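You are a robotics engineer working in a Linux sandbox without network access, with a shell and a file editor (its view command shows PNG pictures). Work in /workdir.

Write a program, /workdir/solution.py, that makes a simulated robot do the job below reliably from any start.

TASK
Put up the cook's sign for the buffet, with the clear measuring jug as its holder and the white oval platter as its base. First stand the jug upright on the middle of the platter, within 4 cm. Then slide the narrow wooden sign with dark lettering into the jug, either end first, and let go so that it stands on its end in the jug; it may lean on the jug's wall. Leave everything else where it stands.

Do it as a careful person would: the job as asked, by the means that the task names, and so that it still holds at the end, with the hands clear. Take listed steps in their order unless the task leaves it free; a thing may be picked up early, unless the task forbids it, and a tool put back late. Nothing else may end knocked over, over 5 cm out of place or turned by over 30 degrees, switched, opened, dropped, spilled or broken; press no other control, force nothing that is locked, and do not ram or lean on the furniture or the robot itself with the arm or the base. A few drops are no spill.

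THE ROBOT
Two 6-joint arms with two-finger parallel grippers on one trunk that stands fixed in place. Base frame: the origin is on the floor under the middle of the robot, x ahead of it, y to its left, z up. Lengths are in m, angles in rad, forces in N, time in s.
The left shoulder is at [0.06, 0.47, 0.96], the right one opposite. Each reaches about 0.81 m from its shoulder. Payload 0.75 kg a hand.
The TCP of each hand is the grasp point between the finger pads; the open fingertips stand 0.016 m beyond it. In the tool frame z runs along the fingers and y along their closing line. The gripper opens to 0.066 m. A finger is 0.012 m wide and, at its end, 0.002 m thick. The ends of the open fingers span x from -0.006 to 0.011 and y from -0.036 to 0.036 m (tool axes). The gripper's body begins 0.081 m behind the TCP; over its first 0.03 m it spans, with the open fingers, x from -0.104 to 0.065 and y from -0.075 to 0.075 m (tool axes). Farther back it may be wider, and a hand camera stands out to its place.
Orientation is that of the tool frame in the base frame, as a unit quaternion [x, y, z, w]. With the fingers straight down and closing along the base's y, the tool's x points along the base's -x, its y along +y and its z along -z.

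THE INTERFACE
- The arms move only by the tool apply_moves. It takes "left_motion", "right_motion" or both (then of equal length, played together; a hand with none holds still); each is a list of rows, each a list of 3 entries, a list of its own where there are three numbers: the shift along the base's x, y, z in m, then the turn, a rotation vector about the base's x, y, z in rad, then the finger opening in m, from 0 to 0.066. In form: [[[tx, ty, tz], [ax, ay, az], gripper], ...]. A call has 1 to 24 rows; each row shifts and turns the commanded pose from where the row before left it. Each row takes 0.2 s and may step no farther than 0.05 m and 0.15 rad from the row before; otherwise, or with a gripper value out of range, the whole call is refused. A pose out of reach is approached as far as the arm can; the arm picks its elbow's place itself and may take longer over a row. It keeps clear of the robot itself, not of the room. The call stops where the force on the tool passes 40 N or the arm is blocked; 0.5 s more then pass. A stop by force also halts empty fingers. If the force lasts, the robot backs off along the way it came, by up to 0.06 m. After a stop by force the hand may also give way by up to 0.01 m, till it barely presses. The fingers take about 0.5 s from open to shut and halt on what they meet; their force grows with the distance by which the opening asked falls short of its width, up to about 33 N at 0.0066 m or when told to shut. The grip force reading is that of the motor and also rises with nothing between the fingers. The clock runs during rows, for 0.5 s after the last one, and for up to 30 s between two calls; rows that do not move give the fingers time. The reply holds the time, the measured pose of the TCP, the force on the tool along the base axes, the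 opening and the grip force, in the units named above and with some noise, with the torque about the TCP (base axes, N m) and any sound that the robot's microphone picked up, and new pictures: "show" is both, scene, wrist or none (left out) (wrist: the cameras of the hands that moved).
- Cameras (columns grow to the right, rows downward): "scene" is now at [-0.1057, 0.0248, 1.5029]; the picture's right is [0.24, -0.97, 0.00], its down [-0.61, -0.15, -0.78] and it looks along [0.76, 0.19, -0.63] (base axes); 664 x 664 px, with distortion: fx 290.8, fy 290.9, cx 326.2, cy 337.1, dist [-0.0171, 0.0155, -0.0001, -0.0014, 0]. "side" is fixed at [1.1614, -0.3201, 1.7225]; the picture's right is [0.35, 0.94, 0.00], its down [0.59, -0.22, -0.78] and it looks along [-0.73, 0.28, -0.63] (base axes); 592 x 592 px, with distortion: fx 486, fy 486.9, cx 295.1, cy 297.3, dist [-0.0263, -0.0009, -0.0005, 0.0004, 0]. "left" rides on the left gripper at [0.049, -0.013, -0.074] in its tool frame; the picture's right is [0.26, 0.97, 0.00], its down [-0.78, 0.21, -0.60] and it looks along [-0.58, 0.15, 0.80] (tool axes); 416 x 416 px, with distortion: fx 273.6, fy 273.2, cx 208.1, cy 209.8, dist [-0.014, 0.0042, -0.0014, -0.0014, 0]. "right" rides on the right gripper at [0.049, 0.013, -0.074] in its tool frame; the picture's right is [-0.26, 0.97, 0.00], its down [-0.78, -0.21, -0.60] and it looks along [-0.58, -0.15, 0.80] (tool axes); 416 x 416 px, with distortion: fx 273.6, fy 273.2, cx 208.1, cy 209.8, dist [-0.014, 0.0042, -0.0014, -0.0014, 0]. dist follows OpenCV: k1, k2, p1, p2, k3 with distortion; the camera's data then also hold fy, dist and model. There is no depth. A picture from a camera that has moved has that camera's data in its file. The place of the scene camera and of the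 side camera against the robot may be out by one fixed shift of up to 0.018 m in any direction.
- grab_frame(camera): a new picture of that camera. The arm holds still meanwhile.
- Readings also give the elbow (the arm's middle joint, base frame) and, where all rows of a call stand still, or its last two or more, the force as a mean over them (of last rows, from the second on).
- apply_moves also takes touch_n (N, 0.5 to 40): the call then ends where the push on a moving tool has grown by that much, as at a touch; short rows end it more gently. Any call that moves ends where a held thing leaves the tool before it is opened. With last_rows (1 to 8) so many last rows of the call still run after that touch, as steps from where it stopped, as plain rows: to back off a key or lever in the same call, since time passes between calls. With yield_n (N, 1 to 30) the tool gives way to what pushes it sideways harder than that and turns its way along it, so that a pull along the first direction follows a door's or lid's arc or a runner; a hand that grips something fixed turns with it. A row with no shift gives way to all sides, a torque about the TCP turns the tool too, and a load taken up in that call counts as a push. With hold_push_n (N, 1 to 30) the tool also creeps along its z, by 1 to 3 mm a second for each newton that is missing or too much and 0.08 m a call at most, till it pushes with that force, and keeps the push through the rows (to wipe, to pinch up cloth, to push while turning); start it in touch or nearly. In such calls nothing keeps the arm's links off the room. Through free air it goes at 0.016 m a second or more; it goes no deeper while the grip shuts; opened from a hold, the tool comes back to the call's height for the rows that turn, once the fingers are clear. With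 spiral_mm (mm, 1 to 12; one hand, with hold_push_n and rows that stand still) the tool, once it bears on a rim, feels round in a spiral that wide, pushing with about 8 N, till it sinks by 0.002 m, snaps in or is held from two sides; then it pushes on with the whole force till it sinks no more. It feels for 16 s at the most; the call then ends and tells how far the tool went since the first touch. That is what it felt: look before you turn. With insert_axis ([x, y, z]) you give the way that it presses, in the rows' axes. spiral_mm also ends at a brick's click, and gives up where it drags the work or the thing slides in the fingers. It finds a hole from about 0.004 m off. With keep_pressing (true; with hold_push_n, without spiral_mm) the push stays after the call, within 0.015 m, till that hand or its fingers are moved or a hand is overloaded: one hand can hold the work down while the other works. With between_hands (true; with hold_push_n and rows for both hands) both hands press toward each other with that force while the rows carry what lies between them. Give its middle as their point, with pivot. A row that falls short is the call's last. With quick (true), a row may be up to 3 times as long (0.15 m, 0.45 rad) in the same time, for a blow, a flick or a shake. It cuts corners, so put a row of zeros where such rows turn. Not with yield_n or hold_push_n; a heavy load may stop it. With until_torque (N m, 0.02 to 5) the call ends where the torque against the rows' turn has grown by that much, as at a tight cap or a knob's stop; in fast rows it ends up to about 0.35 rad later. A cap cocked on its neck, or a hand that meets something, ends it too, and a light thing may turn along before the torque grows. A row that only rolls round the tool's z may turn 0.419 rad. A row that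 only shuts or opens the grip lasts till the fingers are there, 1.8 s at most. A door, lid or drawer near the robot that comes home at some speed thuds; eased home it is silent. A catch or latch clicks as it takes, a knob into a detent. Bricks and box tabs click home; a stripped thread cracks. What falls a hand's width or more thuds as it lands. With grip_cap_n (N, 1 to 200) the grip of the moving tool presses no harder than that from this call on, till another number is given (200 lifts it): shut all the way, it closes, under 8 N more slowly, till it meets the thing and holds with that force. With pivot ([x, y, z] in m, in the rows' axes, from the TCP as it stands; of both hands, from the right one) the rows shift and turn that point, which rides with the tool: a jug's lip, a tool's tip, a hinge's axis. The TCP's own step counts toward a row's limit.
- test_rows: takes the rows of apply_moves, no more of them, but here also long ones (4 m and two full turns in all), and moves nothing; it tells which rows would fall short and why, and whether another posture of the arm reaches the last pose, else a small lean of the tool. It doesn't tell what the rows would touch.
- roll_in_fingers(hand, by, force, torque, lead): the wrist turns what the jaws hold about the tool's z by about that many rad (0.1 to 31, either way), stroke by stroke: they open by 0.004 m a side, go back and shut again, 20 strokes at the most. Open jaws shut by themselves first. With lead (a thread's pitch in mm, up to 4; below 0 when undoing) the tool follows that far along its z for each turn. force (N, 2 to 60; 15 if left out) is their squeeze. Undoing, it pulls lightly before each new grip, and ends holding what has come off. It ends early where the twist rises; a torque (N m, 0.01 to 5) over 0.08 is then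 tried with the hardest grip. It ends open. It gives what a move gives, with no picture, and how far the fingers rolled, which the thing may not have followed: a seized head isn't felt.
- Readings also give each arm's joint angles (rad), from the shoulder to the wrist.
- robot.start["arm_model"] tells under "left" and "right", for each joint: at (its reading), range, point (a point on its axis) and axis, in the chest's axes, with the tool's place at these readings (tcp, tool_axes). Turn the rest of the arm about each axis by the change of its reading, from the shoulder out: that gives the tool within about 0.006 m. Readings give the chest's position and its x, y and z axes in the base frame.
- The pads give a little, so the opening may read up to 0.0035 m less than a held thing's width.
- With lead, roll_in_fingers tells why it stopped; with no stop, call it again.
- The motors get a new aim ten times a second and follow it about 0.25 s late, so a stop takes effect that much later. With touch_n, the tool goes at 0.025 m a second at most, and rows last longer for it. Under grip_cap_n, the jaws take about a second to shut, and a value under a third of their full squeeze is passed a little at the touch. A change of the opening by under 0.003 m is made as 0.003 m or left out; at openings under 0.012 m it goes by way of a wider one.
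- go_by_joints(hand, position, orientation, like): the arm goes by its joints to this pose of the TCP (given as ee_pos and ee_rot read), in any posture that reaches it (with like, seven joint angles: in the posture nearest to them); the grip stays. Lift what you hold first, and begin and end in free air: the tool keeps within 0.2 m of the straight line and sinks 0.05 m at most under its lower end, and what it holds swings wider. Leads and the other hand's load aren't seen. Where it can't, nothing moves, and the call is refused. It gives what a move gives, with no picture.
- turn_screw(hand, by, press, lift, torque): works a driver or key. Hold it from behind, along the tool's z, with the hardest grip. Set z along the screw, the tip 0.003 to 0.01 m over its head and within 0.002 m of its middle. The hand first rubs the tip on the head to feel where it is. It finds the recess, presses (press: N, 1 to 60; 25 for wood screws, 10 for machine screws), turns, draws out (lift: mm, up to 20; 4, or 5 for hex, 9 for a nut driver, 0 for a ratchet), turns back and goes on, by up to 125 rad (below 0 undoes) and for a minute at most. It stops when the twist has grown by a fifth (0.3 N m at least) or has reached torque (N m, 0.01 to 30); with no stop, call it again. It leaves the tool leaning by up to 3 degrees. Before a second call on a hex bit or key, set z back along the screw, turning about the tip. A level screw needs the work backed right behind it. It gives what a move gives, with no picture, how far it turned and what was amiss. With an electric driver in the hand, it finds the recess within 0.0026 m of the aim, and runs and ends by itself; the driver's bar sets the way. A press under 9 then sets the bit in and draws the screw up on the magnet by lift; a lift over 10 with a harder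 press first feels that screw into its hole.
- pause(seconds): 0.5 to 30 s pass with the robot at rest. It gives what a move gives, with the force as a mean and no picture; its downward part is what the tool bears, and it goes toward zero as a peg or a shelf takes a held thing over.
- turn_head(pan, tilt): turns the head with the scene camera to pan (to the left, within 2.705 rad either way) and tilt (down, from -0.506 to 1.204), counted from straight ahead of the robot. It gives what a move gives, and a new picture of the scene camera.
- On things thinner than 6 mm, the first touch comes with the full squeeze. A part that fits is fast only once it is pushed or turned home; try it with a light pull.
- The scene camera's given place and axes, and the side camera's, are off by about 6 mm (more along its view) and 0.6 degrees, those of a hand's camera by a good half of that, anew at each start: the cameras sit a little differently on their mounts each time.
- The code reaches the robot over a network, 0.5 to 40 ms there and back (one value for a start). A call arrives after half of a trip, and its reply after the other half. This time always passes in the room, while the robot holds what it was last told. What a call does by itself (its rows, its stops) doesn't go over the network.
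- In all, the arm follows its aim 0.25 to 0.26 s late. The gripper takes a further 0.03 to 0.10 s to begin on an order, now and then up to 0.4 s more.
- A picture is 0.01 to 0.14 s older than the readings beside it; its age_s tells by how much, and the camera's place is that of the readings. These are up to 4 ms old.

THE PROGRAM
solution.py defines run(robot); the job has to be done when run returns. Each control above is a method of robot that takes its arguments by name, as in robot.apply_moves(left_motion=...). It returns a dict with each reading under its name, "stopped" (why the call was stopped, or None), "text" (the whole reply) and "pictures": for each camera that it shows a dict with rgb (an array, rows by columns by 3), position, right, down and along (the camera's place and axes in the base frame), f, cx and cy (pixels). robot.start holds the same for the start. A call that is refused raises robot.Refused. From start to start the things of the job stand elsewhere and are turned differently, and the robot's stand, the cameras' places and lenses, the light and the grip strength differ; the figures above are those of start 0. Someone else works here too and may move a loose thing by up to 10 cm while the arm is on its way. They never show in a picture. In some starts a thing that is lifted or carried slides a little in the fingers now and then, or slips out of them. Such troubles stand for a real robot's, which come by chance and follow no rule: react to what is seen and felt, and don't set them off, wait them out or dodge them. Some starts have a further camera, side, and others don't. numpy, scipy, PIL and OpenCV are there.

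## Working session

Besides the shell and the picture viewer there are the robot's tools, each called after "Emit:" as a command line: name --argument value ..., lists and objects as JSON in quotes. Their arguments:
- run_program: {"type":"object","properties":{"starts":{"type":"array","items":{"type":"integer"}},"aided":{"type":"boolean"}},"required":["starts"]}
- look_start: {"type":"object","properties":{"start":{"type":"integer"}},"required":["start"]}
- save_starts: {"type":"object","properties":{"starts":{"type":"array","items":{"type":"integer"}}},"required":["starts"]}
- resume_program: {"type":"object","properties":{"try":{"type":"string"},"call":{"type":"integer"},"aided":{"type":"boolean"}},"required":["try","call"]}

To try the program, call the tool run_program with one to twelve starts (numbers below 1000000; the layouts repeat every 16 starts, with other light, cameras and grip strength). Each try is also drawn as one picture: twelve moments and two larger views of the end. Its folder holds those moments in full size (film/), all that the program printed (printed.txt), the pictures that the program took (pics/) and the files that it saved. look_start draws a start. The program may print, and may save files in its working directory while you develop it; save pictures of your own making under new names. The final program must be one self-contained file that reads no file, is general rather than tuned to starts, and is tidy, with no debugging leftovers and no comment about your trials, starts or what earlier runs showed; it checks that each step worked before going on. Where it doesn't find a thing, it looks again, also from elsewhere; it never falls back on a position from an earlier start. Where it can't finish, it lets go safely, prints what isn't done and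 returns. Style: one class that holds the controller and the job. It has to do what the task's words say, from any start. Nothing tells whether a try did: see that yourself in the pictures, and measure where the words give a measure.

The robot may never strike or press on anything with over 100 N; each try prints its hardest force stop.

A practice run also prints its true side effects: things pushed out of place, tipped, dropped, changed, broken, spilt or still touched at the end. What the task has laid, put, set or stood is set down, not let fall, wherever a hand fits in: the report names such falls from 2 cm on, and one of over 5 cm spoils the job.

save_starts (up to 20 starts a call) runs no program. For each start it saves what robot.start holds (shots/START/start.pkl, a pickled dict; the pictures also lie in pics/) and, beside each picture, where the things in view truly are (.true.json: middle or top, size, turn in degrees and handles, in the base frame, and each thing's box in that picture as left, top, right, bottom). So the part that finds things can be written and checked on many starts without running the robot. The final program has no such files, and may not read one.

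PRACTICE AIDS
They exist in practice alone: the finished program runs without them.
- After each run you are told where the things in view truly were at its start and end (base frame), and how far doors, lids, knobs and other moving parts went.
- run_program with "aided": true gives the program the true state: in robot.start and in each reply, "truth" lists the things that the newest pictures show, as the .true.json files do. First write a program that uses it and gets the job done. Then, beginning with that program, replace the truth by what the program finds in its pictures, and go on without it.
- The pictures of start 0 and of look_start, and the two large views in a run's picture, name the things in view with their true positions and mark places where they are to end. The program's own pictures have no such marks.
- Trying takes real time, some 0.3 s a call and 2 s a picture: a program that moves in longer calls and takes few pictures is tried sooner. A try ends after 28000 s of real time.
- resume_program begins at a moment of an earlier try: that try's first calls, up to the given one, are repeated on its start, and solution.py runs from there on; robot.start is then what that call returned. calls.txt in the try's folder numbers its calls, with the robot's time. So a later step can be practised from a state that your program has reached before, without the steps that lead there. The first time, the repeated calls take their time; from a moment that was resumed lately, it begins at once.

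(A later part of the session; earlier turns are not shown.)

```bash
cd /workdir/dev; cat p5_top.py; cat p4_job.py
```

```text
    """The controller of both arms, and the job."""

    def __init__(self, robot):
        self.robot, self.now = robot, robot.start
        self.arms = {hand: self.model_arm(hand) for hand in ("left", "right")}
        self.platter = self.jug = self.sign = self.sign_home = None
        self.sign_stands = self.sign_missed = self.finished = False
        self.to_do = ["nothing has been moved"]
        self.tolerance = 0.027      # for the jug's place; it widens if placing it again does not help
        self.allowed_sag = 0.012    # for the jug in the fingers; it widens if gripping it again does not help
        self.expected = []          # where to look for the jug first
        self.anchors = []           # hand pictures that tie the map to the robot
        self.map = self.scene = self.new_view(robot.start["pictures"]["scene"])

    # ---------------------------------------------------------------- the job

    def run(self):
        """Look and act by turns until the pictures show the job done, or the same trouble keeps coming back."""
        for hand in self.arms:
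            self.attempt(self.hand_view, hand, self.robot.start["pictures"][hand])
        troubles = []
        while not self.finished and len(troubles) < 24:
            trouble = self.attempt(self.step)
            remedies = [self.take_back, self.put_down, self.back_off] if trouble else []
            for remedy, hand in product(remedies + [self.clear_hand], self.arms):
                self.attempt(remedy, hand)
            troubles.append(trouble)
            if trouble and troubles[-4:] == [trouble] * 4:
                break
        print("Not done: " + "; ".join(self.to_do) if self.to_do else "Done.")

    def step(self):
        """Look, note what is still to do, and do the first of it."""
        self.look()
        offset = self.jug_offset()
        goals = {"the jug is not on the middle of the platter": offset < ALLOWED_OFFSET,
                 "the sign does not stand in the jug": self.sign_stands}
        self.to_do = [lack for lack, done in goals.items() if not done]
        if self.sign_stands:
            self.finished = True
        elif offset < self.tolerance:
            self.tolerance = 0.9 * ALLOWED_OFFSET
            self.move_sign()
        else:
            if offset < ALLOWED_OFFSET:
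                self.tolerance = min(self.tolerance + 0.005, 0.9 * ALLOWED_OFFSET)
            plan = self.choose_jug_move()
            plan.action(plan)

    def attempt(self, action, *arguments):
        """Do it. Returns the trouble that it met, if any."""
        try:
            action(*arguments)
        except (RuntimeError, ValueError, IndexError, cv2.error, self.robot.Refused) as trouble:
            print("Trouble:", trouble)
            for hand, arm in self.arms.items():
                cut_short = self.now["stopped"] or np.abs(arm.aim - self.angles(hand)).max() > 0.07
                if cut_short:
                    arm.aim = self.angles(hand)
            return str(trouble)
        return None

    def take_back(self, hand):
        """Carry what the hand holds back to where it last could rest."""
        load, here = self.arms[hand].load, self.pose(hand)[0]
        if load:
            nearest = np.argmin([np.linalg.norm(p - here) for p, _ in load.trail])
            way = load.trail[nearest:0:-1] + [(load.trail[0][0] + 0.01 * UP, load.trail[0][1])]
            self.glide(hand, [(p + self.sag(hand) * UP, R) for p, R in way], 0.03)
            if load.name == "sign":
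                self.lay_sign_back()

    def put_down(self, hand):
        """Lower what the hand holds until it bears on something, and let go of it."""
        if self.arms[hand].load:
            self.set_down(hand)
            self.arms[hand].load = None
            self.set_fingers(hand, AJAR if self.now[hand + "_opening"] < 0.03 else OPEN)

    def back_off(self, hand):
        """Draw the open hand up and away from whatever it is near."""
        if not self.parked(hand):
            self.arms[hand].load = None
            self.set_fingers(hand, max(AJAR, self.arms[hand].opening))
            p, R = self.pose(hand)
            camera_below = R[2, 0] < 0
            away = -0.07 * R[:, 2] if camera_below else 0.07 * UP - 0.03 * heading(azimuth(R[:, 2]))
            self.glide(hand, [(p + away, R)])

    def clear_hand(self, hand):
        """Park the hand, and open it."""
        self.park(hand)
        if self.arms[hand].opening < OPEN:
            self.set_fingers(hand, OPEN)

    # ---------------------------------------------------------------- looking

    def lookout(self, hand, target, aside, least_tilt):
        """Joint angles with which the hand's camera sees the target from above, clear of the fingers; or None."""
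        offset, axes = self.arms[hand].camera

        def pose(tilt):
            R = leaning(self.bearing(hand, target) + self.roll_side(hand) * aside, tilt)
            return target - R @ (axes @ (0, -0.072, 0.24) + offset), R

        tilts = np.arange(least_tilt, 1.16, 0.05)
        cost, tilt = min((self.strain(hand, [pose(tilt)]) + 6 * tilt, tilt) for tilt in tilts)
        return self.joints(hand, *pose(tilt)) if cost < np.inf else None

    def search(self, find, close_only=False):
        """What find makes of the scene picture, else of a new one, else of hand pictures from along the counter."""
        found = None if close_only else find([self.scene]) or find([self.scene_view()])
        for hand, y in (("left", 0.3), ("left", 0.05), ("left", 0.55), ("right", -0.1), ("right", -0.4)):
            angles = None if found else self.lookout(hand, np.array([0.5, y, COUNTER + 0.16]), 0.25, 0.6)
            if angles is not None:
                self.park(self.other(hand))
                self.travel(hand, angles)
                found = find([self.hand_view(hand)])
        return found

    def survey_jug(self, hand, near):
        """Look down on this place until the pictures agree on the jug and its handle. Returns it and them."""
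        views, jug = [], None
        for aside, least_tilt in ((0.25, 0.5), (0.6, 0.5), (0.95, 0.5), (0.4, 1.0), (-0.3, 0.5), (-0.7, 0.5)):
            angles = self.lookout(hand, near + 0.125 * UP, aside, least_tilt)
            if angles is None:
                continue
            self.travel(hand, angles)
            view = self.hand_view(hand)
            if view.ties is not None:
                views.append(view)
            if view.ties is None or len(views) < 2:
                continue
            finds = [self.find_jug(v, [o for o in views if o is not v] + [self.map], near) for v in views]
            same = [f for f in finds if f.score > 0.2 and apart(f.at, finds[-1].at) < 0.008]
            if len(same) >= 2:
                turns = np.mean([f.turns for f in same], axis=0)
                jug = Thing(at=np.mean([f.at for f in same], axis=0), yaw=YAWS[turns.argmax()])
                near = jug.at
                if turns.max() > turns[np.cos(YAWS - jug.yaw) < 0.94].max() + 0.4:
                    break
            elif finds[-1].score > 0.25:
                near, jug = finds[-1].at, None
            elif len(views) >= 4 and jug is None:
                break
        return jug, views

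    def locate_jug(self):
        """Survey the places where the jug is expected, and then those where the scene picture hints at it."""
        for near in self.expected + self.guess_jugs(self.scene):
            left, right = (apart(near, self.arms[hand].shoulder) for hand in ("left", "right"))
            hand = "left" if left < max(right, 0.66) else "right"
            self.park(self.other(hand))
            jug, views = self.survey_jug(hand, self.resting(near))
            if jug:
                self.expected = [jug.at]
                return jug, views
        self.expected = []
        raise RuntimeError("no upright jug was found")

    def check_jug_stayed(self):
        """Make sure that the jug's outline has not gone from the scene camera's picture."""
        now = self.scene_view()
        if self.find_jug(self.scene, [now], self.jug.at, 0.004, faint=0.02).score > 0.26:
            self.expected = [self.find_jug(now, [self.scene], self.jug.at, faint=0.02).at]
            raise RuntimeError("the jug is no longer where it was")

    def look(self):
        """Find the platter, the jug and the sign afresh."""
        self.scene = self.scene_view()
        self.platter = self.search(self.find_platter)
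        if self.platter is None:
            raise RuntimeError("the platter was not found")
        self.sign = self.find_sign([self.scene]) or self.sign
        self.jug, views = self.locate_jug()
        self.platter = self.find_platter([self.scene] + views) or self.platter
        self.sign = self.find_standing_sign([self.scene] + views)
        self.sign_stands = self.sign is not None
        self.sign = self.sign or self.search(self.find_sign, close_only=self.sign_missed)
        self.sign_home, self.sign_missed = self.sign_home or self.sign, False

    # ---------------------------------------------------------------- the jug

    @staticmethod
    def pinch(foot, direction, side, tilt):
        """The pose that pinches the jug's wall on that side, with the fingers leaning along the rim."""
        out, ahead = heading(direction + side * np.pi / 2), heading(direction)
        p = foot + (JUG_RIM - 0.004) * out + (0.006 + 0.013 * tilt) * ahead + (JUG_HEIGHT - 0.06 + 0.048 * tilt) * UP
        return p, leaning(direction, tilt)

    def way_to_rim(self, foot, direction, side, tilt):
        """Poses to start from, to pause at with the fingertips just over the rim, and to pinch in."""
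        (p, R), ahead = self.pinch(foot, direction, side, tilt), heading(direction)
        above = p + (0.09 - 0.052 * tilt) * UP - 0.027 * ahead
        return [(above + 0.03 * UP - 0.04 * ahead, R), (above, R), (p, R)]

    def plan_landing(self, hand, goal, side, tilt):
        """(strain, direction) of the best way to hold the jug when it is set down at goal."""
        def strain(direction):
            p, R = self.pinch(goal, direction, side, tilt)
            return self.strain(hand, [(p + 0.02 * UP, R)] + self.way_to_rim(goal, direction, side, tilt)[1:])

        directions = self.bearing(hand, goal) + side * np.array([0.4, 0.55, 0.25, 0.7, 0.85])
        return min(((strain(direction), direction) for direction in directions), key=lambda choice: choice[0])

    def plan_jug_move(self, hand, goal):
        """The steepest easy grip on the rim, clear of handle and spout, that takes the jug to goal; or None."""
        jug, plans = self.jug, []
        for side, tilt in product((1, -1), np.radians([27, 31, 35, 40, 45, 50, 56, 62])):
            landing, last = self.plan_landing(hand, goal, side, tilt)
            for aside in np.arange(0.2, 1.35, 0.1):
                direction = self.bearing(hand, jug.at) + side * aside
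                askew = np.arcsin(abs(np.sin(direction - jug.yaw)))
                if askew > 1.15 or landing == np.inf:
                    continue
                way = self.way_to_rim(jug.at, direction, side, tilt)
                cost = max(landing, self.strain(hand, way + [(way[-1][0] + 0.02 * UP, way[-1][1])]))
                cost += 4 * tilt ** 2 + 6 * max(0, askew - 0.3) ** 2 + 0.05 * (side != self.roll_side(hand))
                gaps = (self.hand_gap(way[-1], opening, ["wall"]) for opening in (OPEN, 0.03, 0.005))
                if cost < np.inf and min(gaps) > 0.003:
                    plans.append(Thing(cost=cost, action=self.move_jug, hand=hand, goal=goal, direction=direction,
                                       side=side, tilt=tilt, last_yaw=jug.yaw + last - direction))
        return cheapest(plans)

    def plan_jug_pull(self, hand, goal):
        """A grip on the handle, which reaches farther than one on the rim, to drag the jug toward goal; or None."""
        bar = self.jug.at + HANDLE_LINE[-1, 0] * heading(self.jug.yaw) + 0.1 * UP
        shifts = np.linspace(0, 0.1, 6)[:, None] * heading(azimuth(goal - self.jug.at))
        plans = []
        for aside, tilt in product(np.linspace(-0.6, 0.6, 9), np.radians([55, 65, 75])):
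            R = leaning(self.bearing(hand, bar) + aside + np.pi, -tilt)
            way = [(bar - back * R[:, 2], R) for back in (0.09, 0.05, 0.025, 0)]
            pull = [(bar + shift, R) for shift in shifts]
            cost = 3.4 + self.strain(hand, way + pull)
            if cost < np.inf:
                room = min([self.hand_gap(pose, AJAR, ["handle"]) for pose in way]
                           + [self.hand_gap(pose, AJAR, ["handle", "wall", "spout"]) - 0.005 for pose in pull])
                if room > 0 and self.relief(self.jug.at + shifts, JUG_FOOT)[1:].max() < 0.001:
                    cost += 30 * max(0, 0.012 - room)
                    plans.append(Thing(cost=cost, action=self.pull_jug, hand=hand, way=way, pull=pull))
        return cheapest(plans)

    def relay_spot(self, hand):
        """A free spot of the counter where this hand can put the jug and the left hand can easily get it."""
        step = 0.01
        points = grid(*AREA, step)
        tone = self.flatten(self.map, self.map.tone, points, step, -9.0)
        stone = morph((tone.min(axis=2) > -0.45) & (np.ptp(tone, axis=2) < 0.3), cv2.MORPH_CLOSE, 3)
        room = cv2.distanceTransform(np.pad(stone.astype(np.uint8), 1), cv2.DIST_L2, 5)[1:-1, 1:-1] * step
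        from_platter = apart(points, self.platter.at) * (1 - 1 / np.maximum(self.platter_radius(points), 1e-3))
        cost = np.maximum(apart(points, self.arms["left"].shoulder), 0.57) + 0.1 * apart(points, self.jug.at)
        cost += 1.5 * np.maximum(0, apart(points, self.arms[hand].shoulder) - 0.6)
        cost += 10 * np.maximum(0, 0.08 - room) + 10 * np.maximum(0, 0.07 - from_platter)
        if self.sign:
            from_sign = apart(points[:, :, None], self.sign_points(self.sign.at, self.sign.R)).min(axis=2)
            cost += 5 * np.maximum(0, 0.085 - from_sign) + 0.5 * np.maximum(0, JUG_HANDLE + 0.015 - from_sign)
        return peaks(-cost, points, 1, 0)[0][1]

    def platter_goal(self):
        """The middle of the platter, or a little short of it where the arm is at full stretch."""
        at = self.platter.at
        short = np.clip(apart(at, self.arms["left"].shoulder) - 0.63, 0, 0.015)
        return at - short * heading(self.bearing("left", at))

    def jug_offset(self):
        """How far from the platter's middle the jug stands: by its axis, or by its middle with the handle if more."""
        middle = self.jug.at + (JUG_HANDLE - JUG_SPOUT) / 2 * heading(self.jug.yaw)
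        return max(apart(self.jug.at, self.platter.at), apart(middle, self.platter.at))

    def choose_jug_move(self):
        """Straight to the platter if a firm grip does it, else first to a spot where the left hand gets one."""
        direct, relays = self.plan_jug_move("left", self.platter_goal()), []
        if direct and (direct.cost < 2.0 or self.platter_radius(self.jug.at) < 1):
< truncated lines 274-360 >
...ad.at, load.direction = self.resting(spots[count - 1]), directions[count - 1]
        if under_foot[count - 1] < PLATTER_WELL + 0.005:
            load.trail, self.expected = [self.pinch(load.at, load.direction, plan.side, plan.tilt)], [load.at]

    def watch_platter(self, hand):
        """Follow the platter if it has moved, unless the jug may have pushed it."""
        seen = self.find_platter([self.scene_view(), self.hand_view(hand)])
        if seen and apart(seen.at, self.platter.at) > 0.02:
            self.platter = seen
            if self.platter_radius(self.arms[hand].load.at) > 1:
                raise RuntimeError("the platter has moved")

    def pull_jug(self, plan):
        """Grip the jug's handle, draw the jug along the counter, and let go."""
        hand, (p, R) = plan.hand, plan.pull[-1]
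        self.park(self.other(hand))
        self.travel(hand, self.joints(hand, *plan.way[0]))
        self.arms[hand].opening = AJAR
        self.reach(hand, plan.way[1:2], 0.015, 0.004)
        self.check_jug_stayed()
        self.reach(hand, plan.way[2:], 0.012)
        if not 0.004 < self.set_fingers(hand, 0.0) < 0.03:
            raise RuntimeError("the fingers did not get the jug's handle")
        self.jug.at = self.jug.at + p - plan.pull[0][0]
        self.expected = [self.jug.at]
        self.glide(hand, plan.pull[1:], 0.012)
        self.set_fingers(hand, AJAR)
        self.glide(hand, [(p - 0.07 * R[:, 2], R)], 0.015)

    def move_jug(self, plan):
        """Take the jug, carry it to the planned spot or the platter's middle, set it down and draw back."""
        self.take_jug(plan)
        hand, load, relay = plan.hand, self.arms[plan.hand].load, self.platter_radius(plan.goal) > 1
        for _ in range(10):
            goal = plan.goal if relay else self.platter_goal() - (JUG_HANDLE - JUG_SPOUT) / 4 * heading(plan.last_yaw)
            if apart(load.at, goal) < 0.005:
                break
            self.carry_jug(plan, goal)
            self.watch_platter(hand)
        else:
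            raise RuntimeError("the jug does not get to its place")
        self.jug, self.expected = Thing(at=goal, yaw=load.direction + load.handle), [goal]
        way = self.way_to_rim(goal, load.direction, plan.side, plan.tilt)
        self.glide(hand, [(way[-1][0] + (0.016 + self.sag(hand)) * UP, way[-1][1])], 0.008)
        self.put_down(hand)
        self.glide(hand, way[1::-1], 0.015)

    # ---------------------------------------------------------------- the sign

    @staticmethod
    def sign_grip(sign, plan):
        """The pose, and the width between the fingers, for taking the sign from above as planned."""
        along = sign.R[:, 0] * -plan.end
        upright = 1 + np.abs(sign.R[2, 1:]).argmax()
        top = sign.R[:, upright] * np.sign(sign.R[2, upright])
        frame = np.column_stack([-along, np.cross(along, top), top])
        p = sign.at - plan.station * along + max(0.004, 0.021 - SIGN_HALF[upright]) * top
        return (p, frame @ leaning(0.0, -plan.tilt)), 2 * SIGN_HALF[3 - upright]

    def way_to_sign(self, sign, plan):
        """Three poses that lead to the grip, and the grip."""
        (p, R), _ = self.sign_grip(sign, plan)
        stations = (0.1, 0.04), (0.06, 0.015), (0.02, 0.025), (0, 0)
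        return [(p - back * R[:, 2] + up * UP, R) for back, up in stations]

    def plan_sign_grip(self, sign, by_end):
        """The easiest grip with room around the fingers, by an end as the jug needs it or anywhere; or None."""
        tilts = np.radians([25, 35, 45] if by_end else [-40, -20, 0, 20, 40])
        stations = SIGN_END * (np.ones(1) if by_end else np.linspace(-1.1, 1.1, 7))
        plans = []
        for end, tilt, station, first in product((1, -1), tilts, stations, (0, 1, 2)):
            plan = Thing(by_end=by_end, end=end, tilt=tilt, station=station, first=first)
            way, width = self.way_to_sign(sign, plan)[first:], self.sign_grip(sign, plan)[1]
            way.append((way[-1][0] + 0.04 * UP, way[-1][1]))
            cost = self.strain("left", way) + 2 * abs(tilt - tilts.mean()) + 5 * abs(station) + 0.7 * first
            for opening in np.arange(OPEN, width + 0.012, -0.007) if cost < np.inf else ():
                fingers, body = map(np.vstack, zip(*(self.hand_points(*pose, opening) for pose in way)))
                room = min(self.gap(fingers, ["sign", "counter"]), self.gap(body))
                if room > 0:
                    tight = 60 * max(0, 0.012 - min(room, (opening - width) / 2))
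                    plans.append(Thing(cost=cost + tight, opening=opening, **vars(plan)))
        return cheapest(plans)

    def watch_sign(self, views, within):
        """Add a picture of the left hand to these views, and place the sign by the latest ones that agree on it."""
        views.append(self.hand_view("left"))
        while views:
            seen = self.find_sign(views)
            if seen and apart(seen.at, self.sign.at) < within:
                break
            del views[0]
        else:
            self.sign_missed = True
            raise RuntimeError("the sign is not where it was seen")
        if seen.R[:, 0] @ self.sign.R[:, 0] < 0:
            seen.R = seen.R * (-1, -1, 1)
        self.sign = seen

    def push_sign_free(self):
        """Push the sign lengthwise with the shut fingers, to where there is room to grip it."""
        hand, sign, plans = "left", self.sign, []
        for along in (sign.R[:, 0], -sign.R[:, 0]):
            level = heading(azimuth(along))
            pushed = Thing(at=sign.at + 0.06 * level, R=sign.R)
            if self.gap(self.sign_points(pushed.at, pushed.R), ["counter", "platter", "sign"]) < -0.005:
                continue
            toll = 10 * apart(pushed.at, self.sign_home.at) + 2 * (self.plan_sign_grip(pushed, by_end=False) is None)
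            for aside, direction, tilt in product((0, -0.006, 0.006), np.arange(12) * np.pi / 6, (0.15, 0.45, 0.75)):
                R = leaning(direction, tilt)
                p = sign.at - SIGN_HALF[0] * along + aside * np.cross(UP, level) - 0.014 * R[:, 2]
                way = [(p - 0.03 * level + 0.07 * UP, R)] + [(p + ahead * level, R) for ahead in (-0.03, 0.02, 0.055)]
                room = min(self.hand_gap(pose, 0.0, ["counter"] + ["sign"] * (i > 1)) for i, pose in enumerate(way))
                cost = toll + self.strain(hand, way) + tilt + 100 * abs(aside) + 200 * max(0, 0.01 - room)
                if room > 0 and cost < np.inf:
                    plans.append(Thing(cost=cost, way=way))
        plan = cheapest(plans)
        if plan is None:
            raise RuntimeError("the sign lies where the hand can't take it")
        self.set_fingers(hand, 0.0)
        self.travel(hand, self.joints(hand, *plan.way[0]))
        self.hand_view(hand)
        self.reach(hand, plan.way[:2], 0.012)
        self.glide(hand, plan.way[2:], 0.008)
        p, R = plan.way[2]
        self.glide(hand, [(p, R), (p + 0.07 * UP, R)], 0.015)

    def take_sign(self, plan, views):
        """Grip the sign as planned, watching it on the way, and make sure that it is between the fingers."""
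        hand = "left"
        self.travel(hand, self.joints(hand, *self.way_to_sign(self.sign, plan)[plan.first]))
        self.arms[hand].opening = plan.opening
        for stage in range(max(1, plan.first), 3):
            self.reach(hand, [self.way_to_sign(self.sign, plan)[stage]], 0.015, 0.004)
            self.watch_sign(views, 0.03)
        grip, width = self.sign_grip(self.sign, plan)
        self.reach(hand, [grip], 0.01)
        held = self.set_fingers(hand, 0.0)
        if abs(held - width + 0.001) > 0.005:
            raise RuntimeError("the fingers did not get the sign")
        p, R = self.pose(hand)
        self.arms[hand].load = Thing(name="sign", width=held, least_opening=width - 0.008, trail=[grip],
                                     at=R.T @ (self.sign.at - p) * (1, 0, 1),
                                     R=grip[1].T @ self.sign.R * (-plan.end, -plan.end, 1))
        self.sign = None

    def held_sign(self, pose):
        """Middle and axes of the held sign with the left hand at this pose."""
        load = self.arms["left"].load
        return pose[0] + pose[1] @ load.at, pose[1] @ load.R

    def held_gap(self, pose):
        """The least room around the left hand at this pose and the sign in it."""
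        return min(self.hand_gap(pose, 2 * SIGN_HALF[2]), self.gap(self.sign_points(*self.held_sign(pose))))

    def levelled(self, pose, height):
        """The pose, raised or lowered until the held sign's lowest corner is that high over the counter."""
        return pose[0] + (COUNTER + height - self.sign_points(*self.held_sign(pose))[:, 2].min()) * UP, pose[1]

    def lift_sign(self):
        """Bring the sign away from the counter's edge, then up over the platter's rim. True unless it has slid."""
        load = self.arms["left"].load
        p, R = load.trail[0][0] + 0.014 * UP, load.trail[0][1]
        at, axes = self.held_sign((p, R))
        inward, shift = heading(azimuth(self.platter.at - at)), 0.0
        while shift < 0.08 and self.platter_radius(at) > 1 and self.strain("left", [(p + shift * inward, R)]) < 1:
            points = np.vstack(self.hand_points(p, R, 0.03) + (self.sign_points(at, axes),))
            if self.gap(points + (shift + 0.01) * inward, ["counter"]) < 0.008:
                break
            shift += 0.01
        low = p + shift * inward, R
        self.glide("left", [(p, R), low, self.levelled(low, CARRY_HEIGHT)], 0.012)
        load.trail = load.trail[-1:]
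        pinched = load.at @ load.R
        self.check_held_sign()
        return np.linalg.norm(load.at @ load.R - pinched) < 0.012

    def swing_sign(self, plans):
        """Swing the held sign, as low as may be, to the pose of the easiest of these plans. Returns that plan."""
        start, choices = self.pose("left"), []
        for plan, height in product(plans, (CARRY_HEIGHT, 0.1, JUG_HEIGHT + 0.035)):
            if plan.cost < np.inf:
                ends = [self.joints("left", *self.levelled(pose, height)) for pose in (start, plan.pose)]
                choices.append((plan.cost + 0.3 * np.abs(ends[1] - ends[0]).max() + 8 * height, plan, height, ends))
        wanted = min(0.015, self.held_gap(start) - 0.003)
        for _, plan, height, ends in sorted(choices, key=lambda choice: choice[0]):
            swing = [self.levelled(pose, height) for pose in [start] + self.sweep("left", *ends)]
            last = [(p, plan.pose[1]) for p in np.linspace(swing[-1][0], plan.pose[0], 5)]
            if all(self.held_gap(pose) > wanted for pose in swing + last) and self.strain("left", last) < np.inf:
                self.glide("left", swing)
                self.glide("left", [plan.pose])
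                return plan
        raise RuntimeError("there is no free way for the sign")

    def hanging_tilt(self):
        """How far the left hand has to lean for the sign in it to hang straight down."""
        along = self.arms["left"].load.R[:, 0]
        return np.arctan2(-along[0], along[2])

    def lay_sign_back(self):
        """Bring the held sign level and just over the counter, about where it lay at first, for a new grip."""
        plans, home = [], self.sign_home
        for askew, aside in product((0, -0.3, 0.3, -0.6, 0.6), (0, -0.03, 0.03)):
            laid = Thing(at=home.at + (0, aside, 0), R=turn(askew * UP) @ home.R)
            cost = abs(askew) + 10 * abs(aside) + 3 * (self.plan_sign_grip(laid, by_end=True) is None)
            for end in (1, -1):
                R = leaning(azimuth(end * laid.R[:, 0]), self.hanging_tilt() - np.pi / 2)
                pose = self.levelled((laid.at - R @ self.arms["left"].load.at, R), 0.018)
                plans.append(Thing(pose=pose, cost=cost + self.strain("left", [pose])))
        self.swing_sign(plans)

    def way_into_jug(self, plan):
        """Poses that bring the sign's foot beside the jug's rim, over its mouth, half way in and near its floor."""
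        load = self.arms["left"].load
        foot = load.at + SIGN_HALF[0] * load.R[:, 0]
        stations = ((plan.beside, JUG_HEIGHT + 0.025, plan.lean), (0, JUG_HEIGHT + 0.025, plan.lean),
                    (0, 0.085, plan.lean / 2), (0, JUG_FLOOR + 0.018, 0))
        poses = []
        for offset, height, slant in stations:
            R = leaning(plan.direction, self.hanging_tilt() + slant)
            poses.append((self.jug.at + offset + height * UP - R @ foot, R))
        return poses

    def insert_sign(self):
        """Bring the held sign upright into the jug, with its foot just over the jug's floor."""
        plans, bearing = [], self.bearing("left", self.jug.at)
        asides, leans = (-0.55, -0.35, 0.25, 0.4, 0.55, 0.7), np.arange(0, 0.5, 0.12)
        for aside, lean, corner in product(asides, leans, (0, -0.5, 0.5)):
            plan = Thing(direction=bearing + aside, lean=lean, beside=-0.12 * heading(bearing + corner))
            way = self.way_into_jug(plan)
            plans.append(Thing(pose=way[0], cost=self.strain("left", way) + lean + 0.2 * abs(corner), **vars(plan)))
        plan = self.swing_sign(plans)
        self.check_held_sign()
        self.reach("left", self.way_into_jug(plan)[:2], 0.02, 0.005)
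        self.check_held_sign()
        self.check_jug_stayed()
        self.reach("left", self.way_into_jug(plan)[1:], 0.012, 0.005)

    def check_held_sign(self):
        """Measure how the sign sits in the fingers now."""
        load, (p, R) = self.arms["left"].load, self.pose("left")
        closing = np.abs(load.R[1]) > 0.7
        leeway = np.append(np.where(closing, 0.002, 0.02), np.where(closing, 0.3, 0.01))
        seen = self.fit_sign([self.scene_view(), self.hand_view("left")], *self.held_sign((p, R)), leeway)
        if seen.score > 0.5:
            load.at, load.R = R.T @ (seen.at - p), R.T @ seen.R

    def move_sign(self):
        """Stand the sign in the jug; but lay it back, or push it free, if it can't be held well for that."""
        if self.sign is None:
            raise RuntimeError("the sign was not found")
        self.park("right")
        views, angles = [self.scene], self.lookout("left", self.sign.at + 0.05 * UP, 0.25, 0.5)
        if angles is not None:
            self.travel("left", angles)
            self.watch_sign(views, 0.12)
        plan = self.plan_sign_grip(self.sign, by_end=True) or self.plan_sign_grip(self.sign, by_end=False)
        if plan is None:
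            self.push_sign_free()
            return
        self.take_sign(plan, views)
        if self.lift_sign() and plan.by_end:
            self.insert_sign()
        else:
            self.lay_sign_back()
        at, axes = self.held_sign(self.pose("left"))
        self.put_down("left")
        self.sign = Thing(at=at, R=axes)
        p, R = self.pose("left")
        self.glide("left", [(p - 0.07 * R[:, 2], R)], 0.012)
```

```bash
cd /workdir/dev; cat p2_find.py; cat t40.py; ls ../runs/037_start146/pics | tail -20; ls ../runs/037_start158/pics | tail -20
```

```text
    # ---------------------------------------------------------------- finding the things

    def find_platter(self, views):
        """The smooth white oval that these views show, or None."""
        step = 0.004
        points = grid(*AREA, step, COUNTER + PLATTER_RIM - 0.002)
        votes = np.zeros(points.shape[:2], np.float32)
        for view in views:
            tone = self.flatten(view, blur(view.tone, 0.5), points, step, -9.0)
            rough = morph(tone.mean(axis=2), cv2.MORPH_GRADIENT, 3)
            pale = (tone.min(axis=2) > -0.45) & (np.ptp(tone, axis=2) < 0.15)
            pale |= self.sample(view, view.rgb, points).min(axis=2) > 225
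            if pale.sum() > 500:
                white = np.clip(1.5 - rough / max(0.3 * np.percentile(rough[pale], 75), 0.035), 0, 1) * pale
                votes += (2 * white - 1) * self.sample(view, view.clear * (1 - view.olive), points)
        votes = np.clip(votes, -1, 1)
        habit = 0.06 * (apart(points, self.platter.at) < 0.015) if self.platter else 0.0
        around, best = grid_around(np.zeros(3), 52.5 * step, step) + step / 2, None
        for yaw in np.arange(0, np.pi, np.pi / 36):
            radius = np.linalg.norm((around @ turn(yaw * UP))[..., :2] / (PLATTER_AXES - 0.005), axis=2)
            inside, edge, beyond = radius < 1, (radius > 0.85) & (radius < 1), (radius >= 1) & (radius < 1.17)
            kernel = (inside / inside.sum() + edge / edge.sum() - 2 * beyond / beyond.sum()) / 4
            score = cv2.filter2D(votes, -1, kernel.astype(np.float32), borderType=cv2.BORDER_CONSTANT)
            score, at = peaks(score + habit, points, 1, 0)[0]
            if best is None or score > best.score:
                best = Thing(at=np.array([at[0], at[1], COUNTER + PLATTER_WELL]), yaw=yaw, score=score)
        return best if best.score > 0.4 else None

    def guess_jugs(self, view):
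        """Likely places of the jug in one far view: where the counter looks dimmed and greenish."""
        red, green, blue = view.tone.transpose(2, 0, 1)
        bright = morph(green, cv2.MORPH_DILATE, 3)
        shade = 0.5 * np.clip(bright, -0.35, 0.1) + 0.5 * np.clip(green, -0.5, 0.1)
        shade -= 1.5 * np.clip(green - 0.7 * red - 0.3 * blue, -0.05, 0.05)
        plain = ((bright > -0.5) & (np.ptp(view.tone, axis=2) < 0.25)).astype(np.float32)
        points = grid(*AREA, 0.008)
        away = heading(azimuth(points - view.p))
        across = np.cross(UP, away)

        def mean(image, sideways, heights=np.linspace(0, 0.09, 7), nearer=0.0):
            spots = (points + s * (JUG_FOOT + JUG_TAPER * z) * across + z * UP - nearer * away
                     for s, z in product(sideways, heights))
            return np.mean([self.sample(view, image, spot, -0.4) for spot in spots], axis=0)

        inner, outer, middle = np.array([0.3, 0.6, 0.85]), np.array([1.2, 1.45, 1.7]), np.linspace(-0.7, 0.7, 6)
        left, right = (mean(shade, side * outer) - mean(shade, side * inner) for side in (1, -1))
        front = mean(shade, middle, (0, 0.01), 0.07) - mean(shade, middle, (0, 0.01, 0.02), 0.03)
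        score = np.minimum(left, right) + (left + right) / 4 + 0.4 * np.clip(front, 0, 0.2) + mean(plain, middle) - 1
        score[np.minimum(*(apart(points, arm.shoulder) for arm in self.arms.values())) > 0.8] = -np.inf
        return [at for _, at in peaks(score, points, 4, 0.1)]

    def glass_edges(self, view, others, near, faint):
        """Edges that the view shows in front of the counter and the other views don't."""
        step = max(0.0012, 0.8 * (view.p[2] - COUNTER) / view.lens[0, 0])
        points = grid_around(self.meet(view.p, near + 0.1 * UP - view.p), 0.36, step)

        def flat(source):
            usable = self.sample(source, source.clear * (1 - source.olive), points) > 0.99
            return blur(self.flatten(source, source.tone @ np.float32([1.5, -0.8, 0.3]), points, step), 1.3), usable

        own, own_usable = flat(view)
        total, weights = np.zeros(own.shape + (2,), np.float32), np.zeros_like(own)
        for other in others:
            behind, usable = flat(other)
            usable = morph(usable & own_usable, cv2.MORPH_ERODE, 7)
            slope = np.dstack(np.gradient(own - behind))
            power = (slope ** 2).sum(axis=2)
            noise = blur(np.minimum(power, 0.02 ** 2), 6, usable) + 0.001 ** 2
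            weight = usable * 1e-6 / noise
            total += slope * (weight / np.sqrt(power + 2 * noise + faint ** 2))[..., None]
            weights += weight
        return Thing(view=view, slope=total / (weights[..., None] + 1e-6), corner=points[0, 0], step=step)

    def darkening(self, edges, points, directions):
        """How clearly the view gets darker at these points of the jug, going in these directions."""
        cells = (self.meet(edges.view.p, points - edges.view.p) - edges.corner) / edges.step
        return -(lookup(edges.slope, cells[..., 1], cells[..., 0]) * directions[..., :2]).sum(axis=-1)

    def outline_score(self, edges, feet):
        """How well rim, sides and foot of a jug at each of these places lie on the edges."""
        out = heading(np.linspace(0, 2 * np.pi, 60, endpoint=False))
        feet = feet.reshape(-1, 1, 3)
        camera = edges.view.p - feet
        cone = JUG_FOOT + JUG_TAPER * camera[..., 2]
        outer_face = (camera * out).sum(axis=-1) - cone
        rim = self.darkening(edges, feet + JUG_RIM * out + JUG_HEIGHT * UP, -out) * np.tanh(-outer_face / 0.015)
        foot = self.darkening(edges, feet + JUG_FOOT * out, -out) * (outer_face > 0)
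        score = rim.sum(axis=1) + 0.5 * foot.sum(axis=1)
        grazing = cone / np.maximum(apart(camera, 0), cone)
        heights = np.linspace(0.01, 0.13, 12)[:, None]
        for side in (1, -1):
            normal = heading(azimuth(camera) + side * np.arccos(grazing))
            wall = feet + (JUG_FOOT + JUG_TAPER * heights + 0.0005) * normal + heights * UP
            score += self.darkening(edges, wall, -normal).sum(axis=1) * np.sqrt(1 - grazing[:, 0] ** 2)
        return score / 80

    def handle_score(self, edges, foot):
        """How well the handle, turned to each of YAWS, lies on the edges."""
        out = heading(YAWS)[:, None]
        line = foot + HANDLE_LINE[:, :1] * out + HANDLE_LINE[:, 1:] * UP
        along, across = np.gradient(line, axis=1), np.cross(UP, out)
        wide = HANDLE_HALF[0] * across
        thick = HANDLE_HALF[1] * np.cross(along / np.linalg.norm(along, axis=-1, keepdims=True), across)
        normal = np.cross(along, line - edges.view.p)
        a, b = ((normal * axis).sum(axis=-1, keepdims=True) for axis in (wide, thick))
        half, normal = (a * wide + b * thick) / np.hypot(a, b), heading(azimuth(normal))
        return (self.darkening(edges, line + half, -normal) + self.darkening(edges, line - half, normal)).mean(axis=1)

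    def spout_score(self, edges, foot):
        """How much better than a round rim the spout, opposite each of YAWS, lies on the edges."""
        aside = np.linspace(-0.42, 0.42, 15)
        out = heading(YAWS[:, None] + np.pi + aside)
        bulge = (JUG_SPOUT - JUG_RIM) * np.exp(-(aside / 0.37) ** 2)

        def fit(radius, flare):
            lip = foot + radius[:, None] * out + JUG_HEIGHT * UP
            normal = heading(azimuth(np.gradient(lip, axis=1)) - np.pi / 2)
            inner_face = ((lip - edges.view.p) * (normal - flare * UP)).sum(axis=-1)
            return (self.darkening(edges, lip, -normal) * np.tanh(inner_face / 0.015)).mean(axis=1)

        return fit(JUG_RIM + bulge, 0.4) - 0.7 * fit(JUG_RIM + 0 * bulge, JUG_TAPER)

    def find_jug(self, view, others, near, half=0.13, faint=0.0):
        """The best place within half of near for an upright jug that this view shows and the others don't."""
        edges = self.glass_edges(view, others, near, faint)
        at, score = near, 0.0
        for size, step in ((half, 0.002), (0.002, 0.0005)):
            feet = grid_around(self.resting(at), size, step).reshape(-1, 3)
            score, at = peaks(self.outline_score(edges, feet), feet, 1, 0)[0]
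        return Thing(at=at, score=score, turns=self.handle_score(edges, at) + self.spout_score(edges, at))

    def resting(self, point):
        """The spot of the counter or the platter under this point."""
        on_platter = self.platter is not None and self.platter_radius(point) < 0.8
        return np.array([point[0], point[1], COUNTER + PLATTER_WELL * on_platter])

    def platter_radius(self, points):
        """0 at the platter's middle and 1 at its edge."""
        local = (points - self.platter.at) @ turn(self.platter.yaw * UP)
        return np.linalg.norm(local[..., :2] / PLATTER_AXES, axis=-1)

    def sign_cover(self, view, at, axes, pixels, softness):
        """How far a sign at this pose covers each of the pixels, from 0 to 1."""
        corners = self.project(view, at + (CORNERS * (SIGN_HALF - 0.001)) @ axes.T)
        hull = corners[cv2.convexHull(corners.astype(np.float32), returnPoints=False).ravel()]
        sides = np.roll(hull, -1, axis=0) - hull
        normals = sides[:, ::-1] * (1, -1) / (np.linalg.norm(sides, axis=1, keepdims=True) + 1e-9)
        outside = (pixels @ normals.T - (hull * normals).sum(axis=1)).max(axis=1)
        return 0.5 - 0.5 * np.tanh((outside + 0.4) / softness)

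    def fit_sign(self, views, at, axes, leeway):
        """Shift and turn the sign, in its own axes and by about leeway, onto what the views show."""
        change, leeway = np.zeros(6), np.array(leeway)

        def pose(values):
            return at + axes @ (values * leeway)[:3], axes @ turn((values * leeway)[3:])

        for coarseness in (0.012, 0.004, 0.001):
            patches = []
            for view in views:
                centre, now = pose(change)
                scale = view.lens[0, 0] / np.linalg.norm(centre - view.p)
                rows, columns = np.nonzero(view.clear)
                pixels = np.column_stack([columns, rows])
                margin = (0.012 + 2 * coarseness) * scale
                pixels = pixels[self.sign_cover(view, centre, now, pixels, margin) > 0.1]
                pixels = pixels[::len(pixels) // 1500 + 1]
                if len(pixels) > 50:
                    softness = max(1.0, coarseness * scale)
                    olive = blur(view.olive, 0.8 * softness, view.clear)[tuple(pixels.T[::-1])]
                    patches.append((view, pixels, softness, olive))

            def misfit(values):
                parts = [(self.sign_cover(view, *pose(values), pixels, softness) - olive) * 25 / np.sqrt(len(pixels))
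                         for view, pixels, softness, olive in patches]
                return np.concatenate(parts + [2 * values])

            change = least_squares(misfit, change + 1e-3, max_nfev=20).x
        overlaps = []
        for view, pixels, _, olive in patches:
            cover = self.sign_cover(view, *pose(change), pixels, 1.0)
            if cover.sum() > 30:
                overlaps.append(np.minimum(cover, olive).sum() / np.maximum(cover, olive).sum())
        return Thing(at=pose(change)[0], R=pose(change)[1], score=min(overlaps, default=0.0), overlaps=overlaps)

    def sign_may_lie(self, spot):
        """Anywhere on the counter at first; once it has been seen, only around its way from there to the platter."""
        if self.sign_home:
            first, last = self.sign_home.at, self.platter.at
            return apart(spot, (first + last) / 2) < apart(first, last) / 2 + 0.2
        return AREA[0] < spot[0] < AREA[1] and AREA[2] < spot[1] < AREA[3]

    def find_sign(self, views):
        """The sign, on its edge or on its face, as all these views show it, or None."""
        fits = []
        for view in views:
            _, labels, stats, _ = cv2.connectedComponentsWithStats(view.olive.astype(np.uint8))
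            for label in np.argsort(-stats[1:, cv2.CC_STAT_AREA])[:40] + 1:
                pixels = np.argwhere(labels == label)[::2, ::-1]
                spots = self.meet(view.p, self.rays(view, pixels) @ view.R.T, COUNTER + 0.025)
                centre = spots.mean(axis=0)
                if len(spots) < 40 or not self.sign_may_lie(centre):
                    continue
                spread, directions = np.linalg.eigh(np.cov(spots[:, :2].T))
                if not (0.02 ** 2 < spread[1] < 0.08 ** 2 and spread[0] > 0.003 ** 2):
                    continue
                along = turn(azimuth(directions[:, 1]) * UP)
                on_edge = along, SIGN_HALF[2], (0.1, 0.1, 0.003, 0.02, 0.03, 1.0)
                on_face = along @ turn([np.pi / 2, 0, 0]), SIGN_HALF[1], (0.1, 0.003, 0.1, 0.03, 1.0, 0.04)
                for axes, half, leeway in (on_edge, on_face):
                    fits.append(self.fit_sign(views, self.resting(centre) + half * UP, axes, leeway))
        best = max(fits, key=lambda fit: fit.score, default=None)
        if best is None:
            return None
        slanting = self.fit_sign(views, best.at, best.R, (0.02, 0.02, 0.02, 0.2, 0.2, 0.2))
        if slanting.score > best.score + (0.04 if len(slanting.overlaps) > 1 else 0.12):
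            best = slanting
        return best if best.score > 0.68 else None

    def find_standing_sign(self, views):
        """The sign if these views show it on its end in the jug, else None."""
        centre = self.jug.at + (JUG_FLOOR + SIGN_HALF[0]) * UP
        if not any(self.sample(view, view.olive, centre + grid_around(0.04 * UP, 0.04, 0.004)).any() for view in views):
            return None
        on_end, leeway = turn([0, np.pi / 2, 0]), (0.006, 0.03, 0.03, 1.0, 0.4, 0.4)
        fits = [self.fit_sign(views, centre, turn(yaw * UP) @ on_end, leeway) for yaw in np.radians([0, 60, 120])]
        best = max(fits, key=lambda fit: fit.score)
        stands = abs(best.R[2, 0]) > 0.75 and apart(best.at, centre) < 0.04 and abs(best.at[2] - centre[2]) < 0.02
        return best if best.score > 0.5 and stands else None
import sys,glob,json,cv2,numpy as np,pickle
sys.path.insert(0,'/workdir/dev')
from core import *
np.set_printoptions(precision=3,suppress=True,linewidth=200)
def pic(f):
    d=json.load(open(f[:-4]+'.json')); d['rgb']=cv2.imread(f)[...,::-1].copy(); return d
def bare(run):
    j=SignJob.__new__(SignJob); j.platter=j.jug=j.sign=None
    j.map=j.scene=j.new_view(pic(f'{run}/pics/000_scene.png')); return j
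if __name__=='__main__':
    run='/workdir/runs/033_start31215'; j=bare(run); j.platter=j.find_platter([j.scene]); ts=[]
    for n in ('000_scene','115_scene','121_scene','129_scene','118_left','132_left'):
        v=j.new_view(pic(f'{run}/pics/{n}.png'))
        if 'left' in n: print('reg',j.register(v))
        f=j.find_sign([v]); print(n,f and (f.at,f.R[2],round(f.score,2)))
        im=v.rgb.astype(np.uint8)[...,::-1].copy(); m=im.copy(); m[v.olive>0]=(255,0,255); m[v.clear==0]=(255,128,0)
        if n in('115_scene','000_scene'): ts+= [cv2.resize(x[150:370,0:330],(660,440),interpolation=cv2.INTER_CUBIC) for x in (im,m)]
        if n=='115_scene':
            c=j.project(v,np.array([0.413,0.26,0.935])).astype(int); print(c); t=v.tone[c[1]-8:c[1]+12,c[0]+12]; print(np.c_[t[:,1],t[:,1]-t[:,2],t[:,0]-t[:,1]].round(2).T)
    cv2.imwrite('/workdir/dev/m.png',np.vstack([np.hstack(ts[:2]),np.hstack(ts[2:])]))
204_scene.json
204_scene.png
207_left.json
207_left.png
209_left.json
209_left.png
211_left.json
211_left.png
213_left.json
213_left.png
219_scene.json
219_scene.png
222_left.json
222_left.png
224_left.json
224_left.png
226_left.json
226_left.png
228_left.json
228_left.png
220_left.json
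220_left.png
222_left.json
222_left.png
227_left.json
227_left.png
232_scene.json
232_scene.png
235_left.json
235_left.png
237_left.json
237_left.png
239_left.json
239_left.png
241_left.json
241_left.png
243_left.json
243_left.png
248_left.json
248_left.png
```

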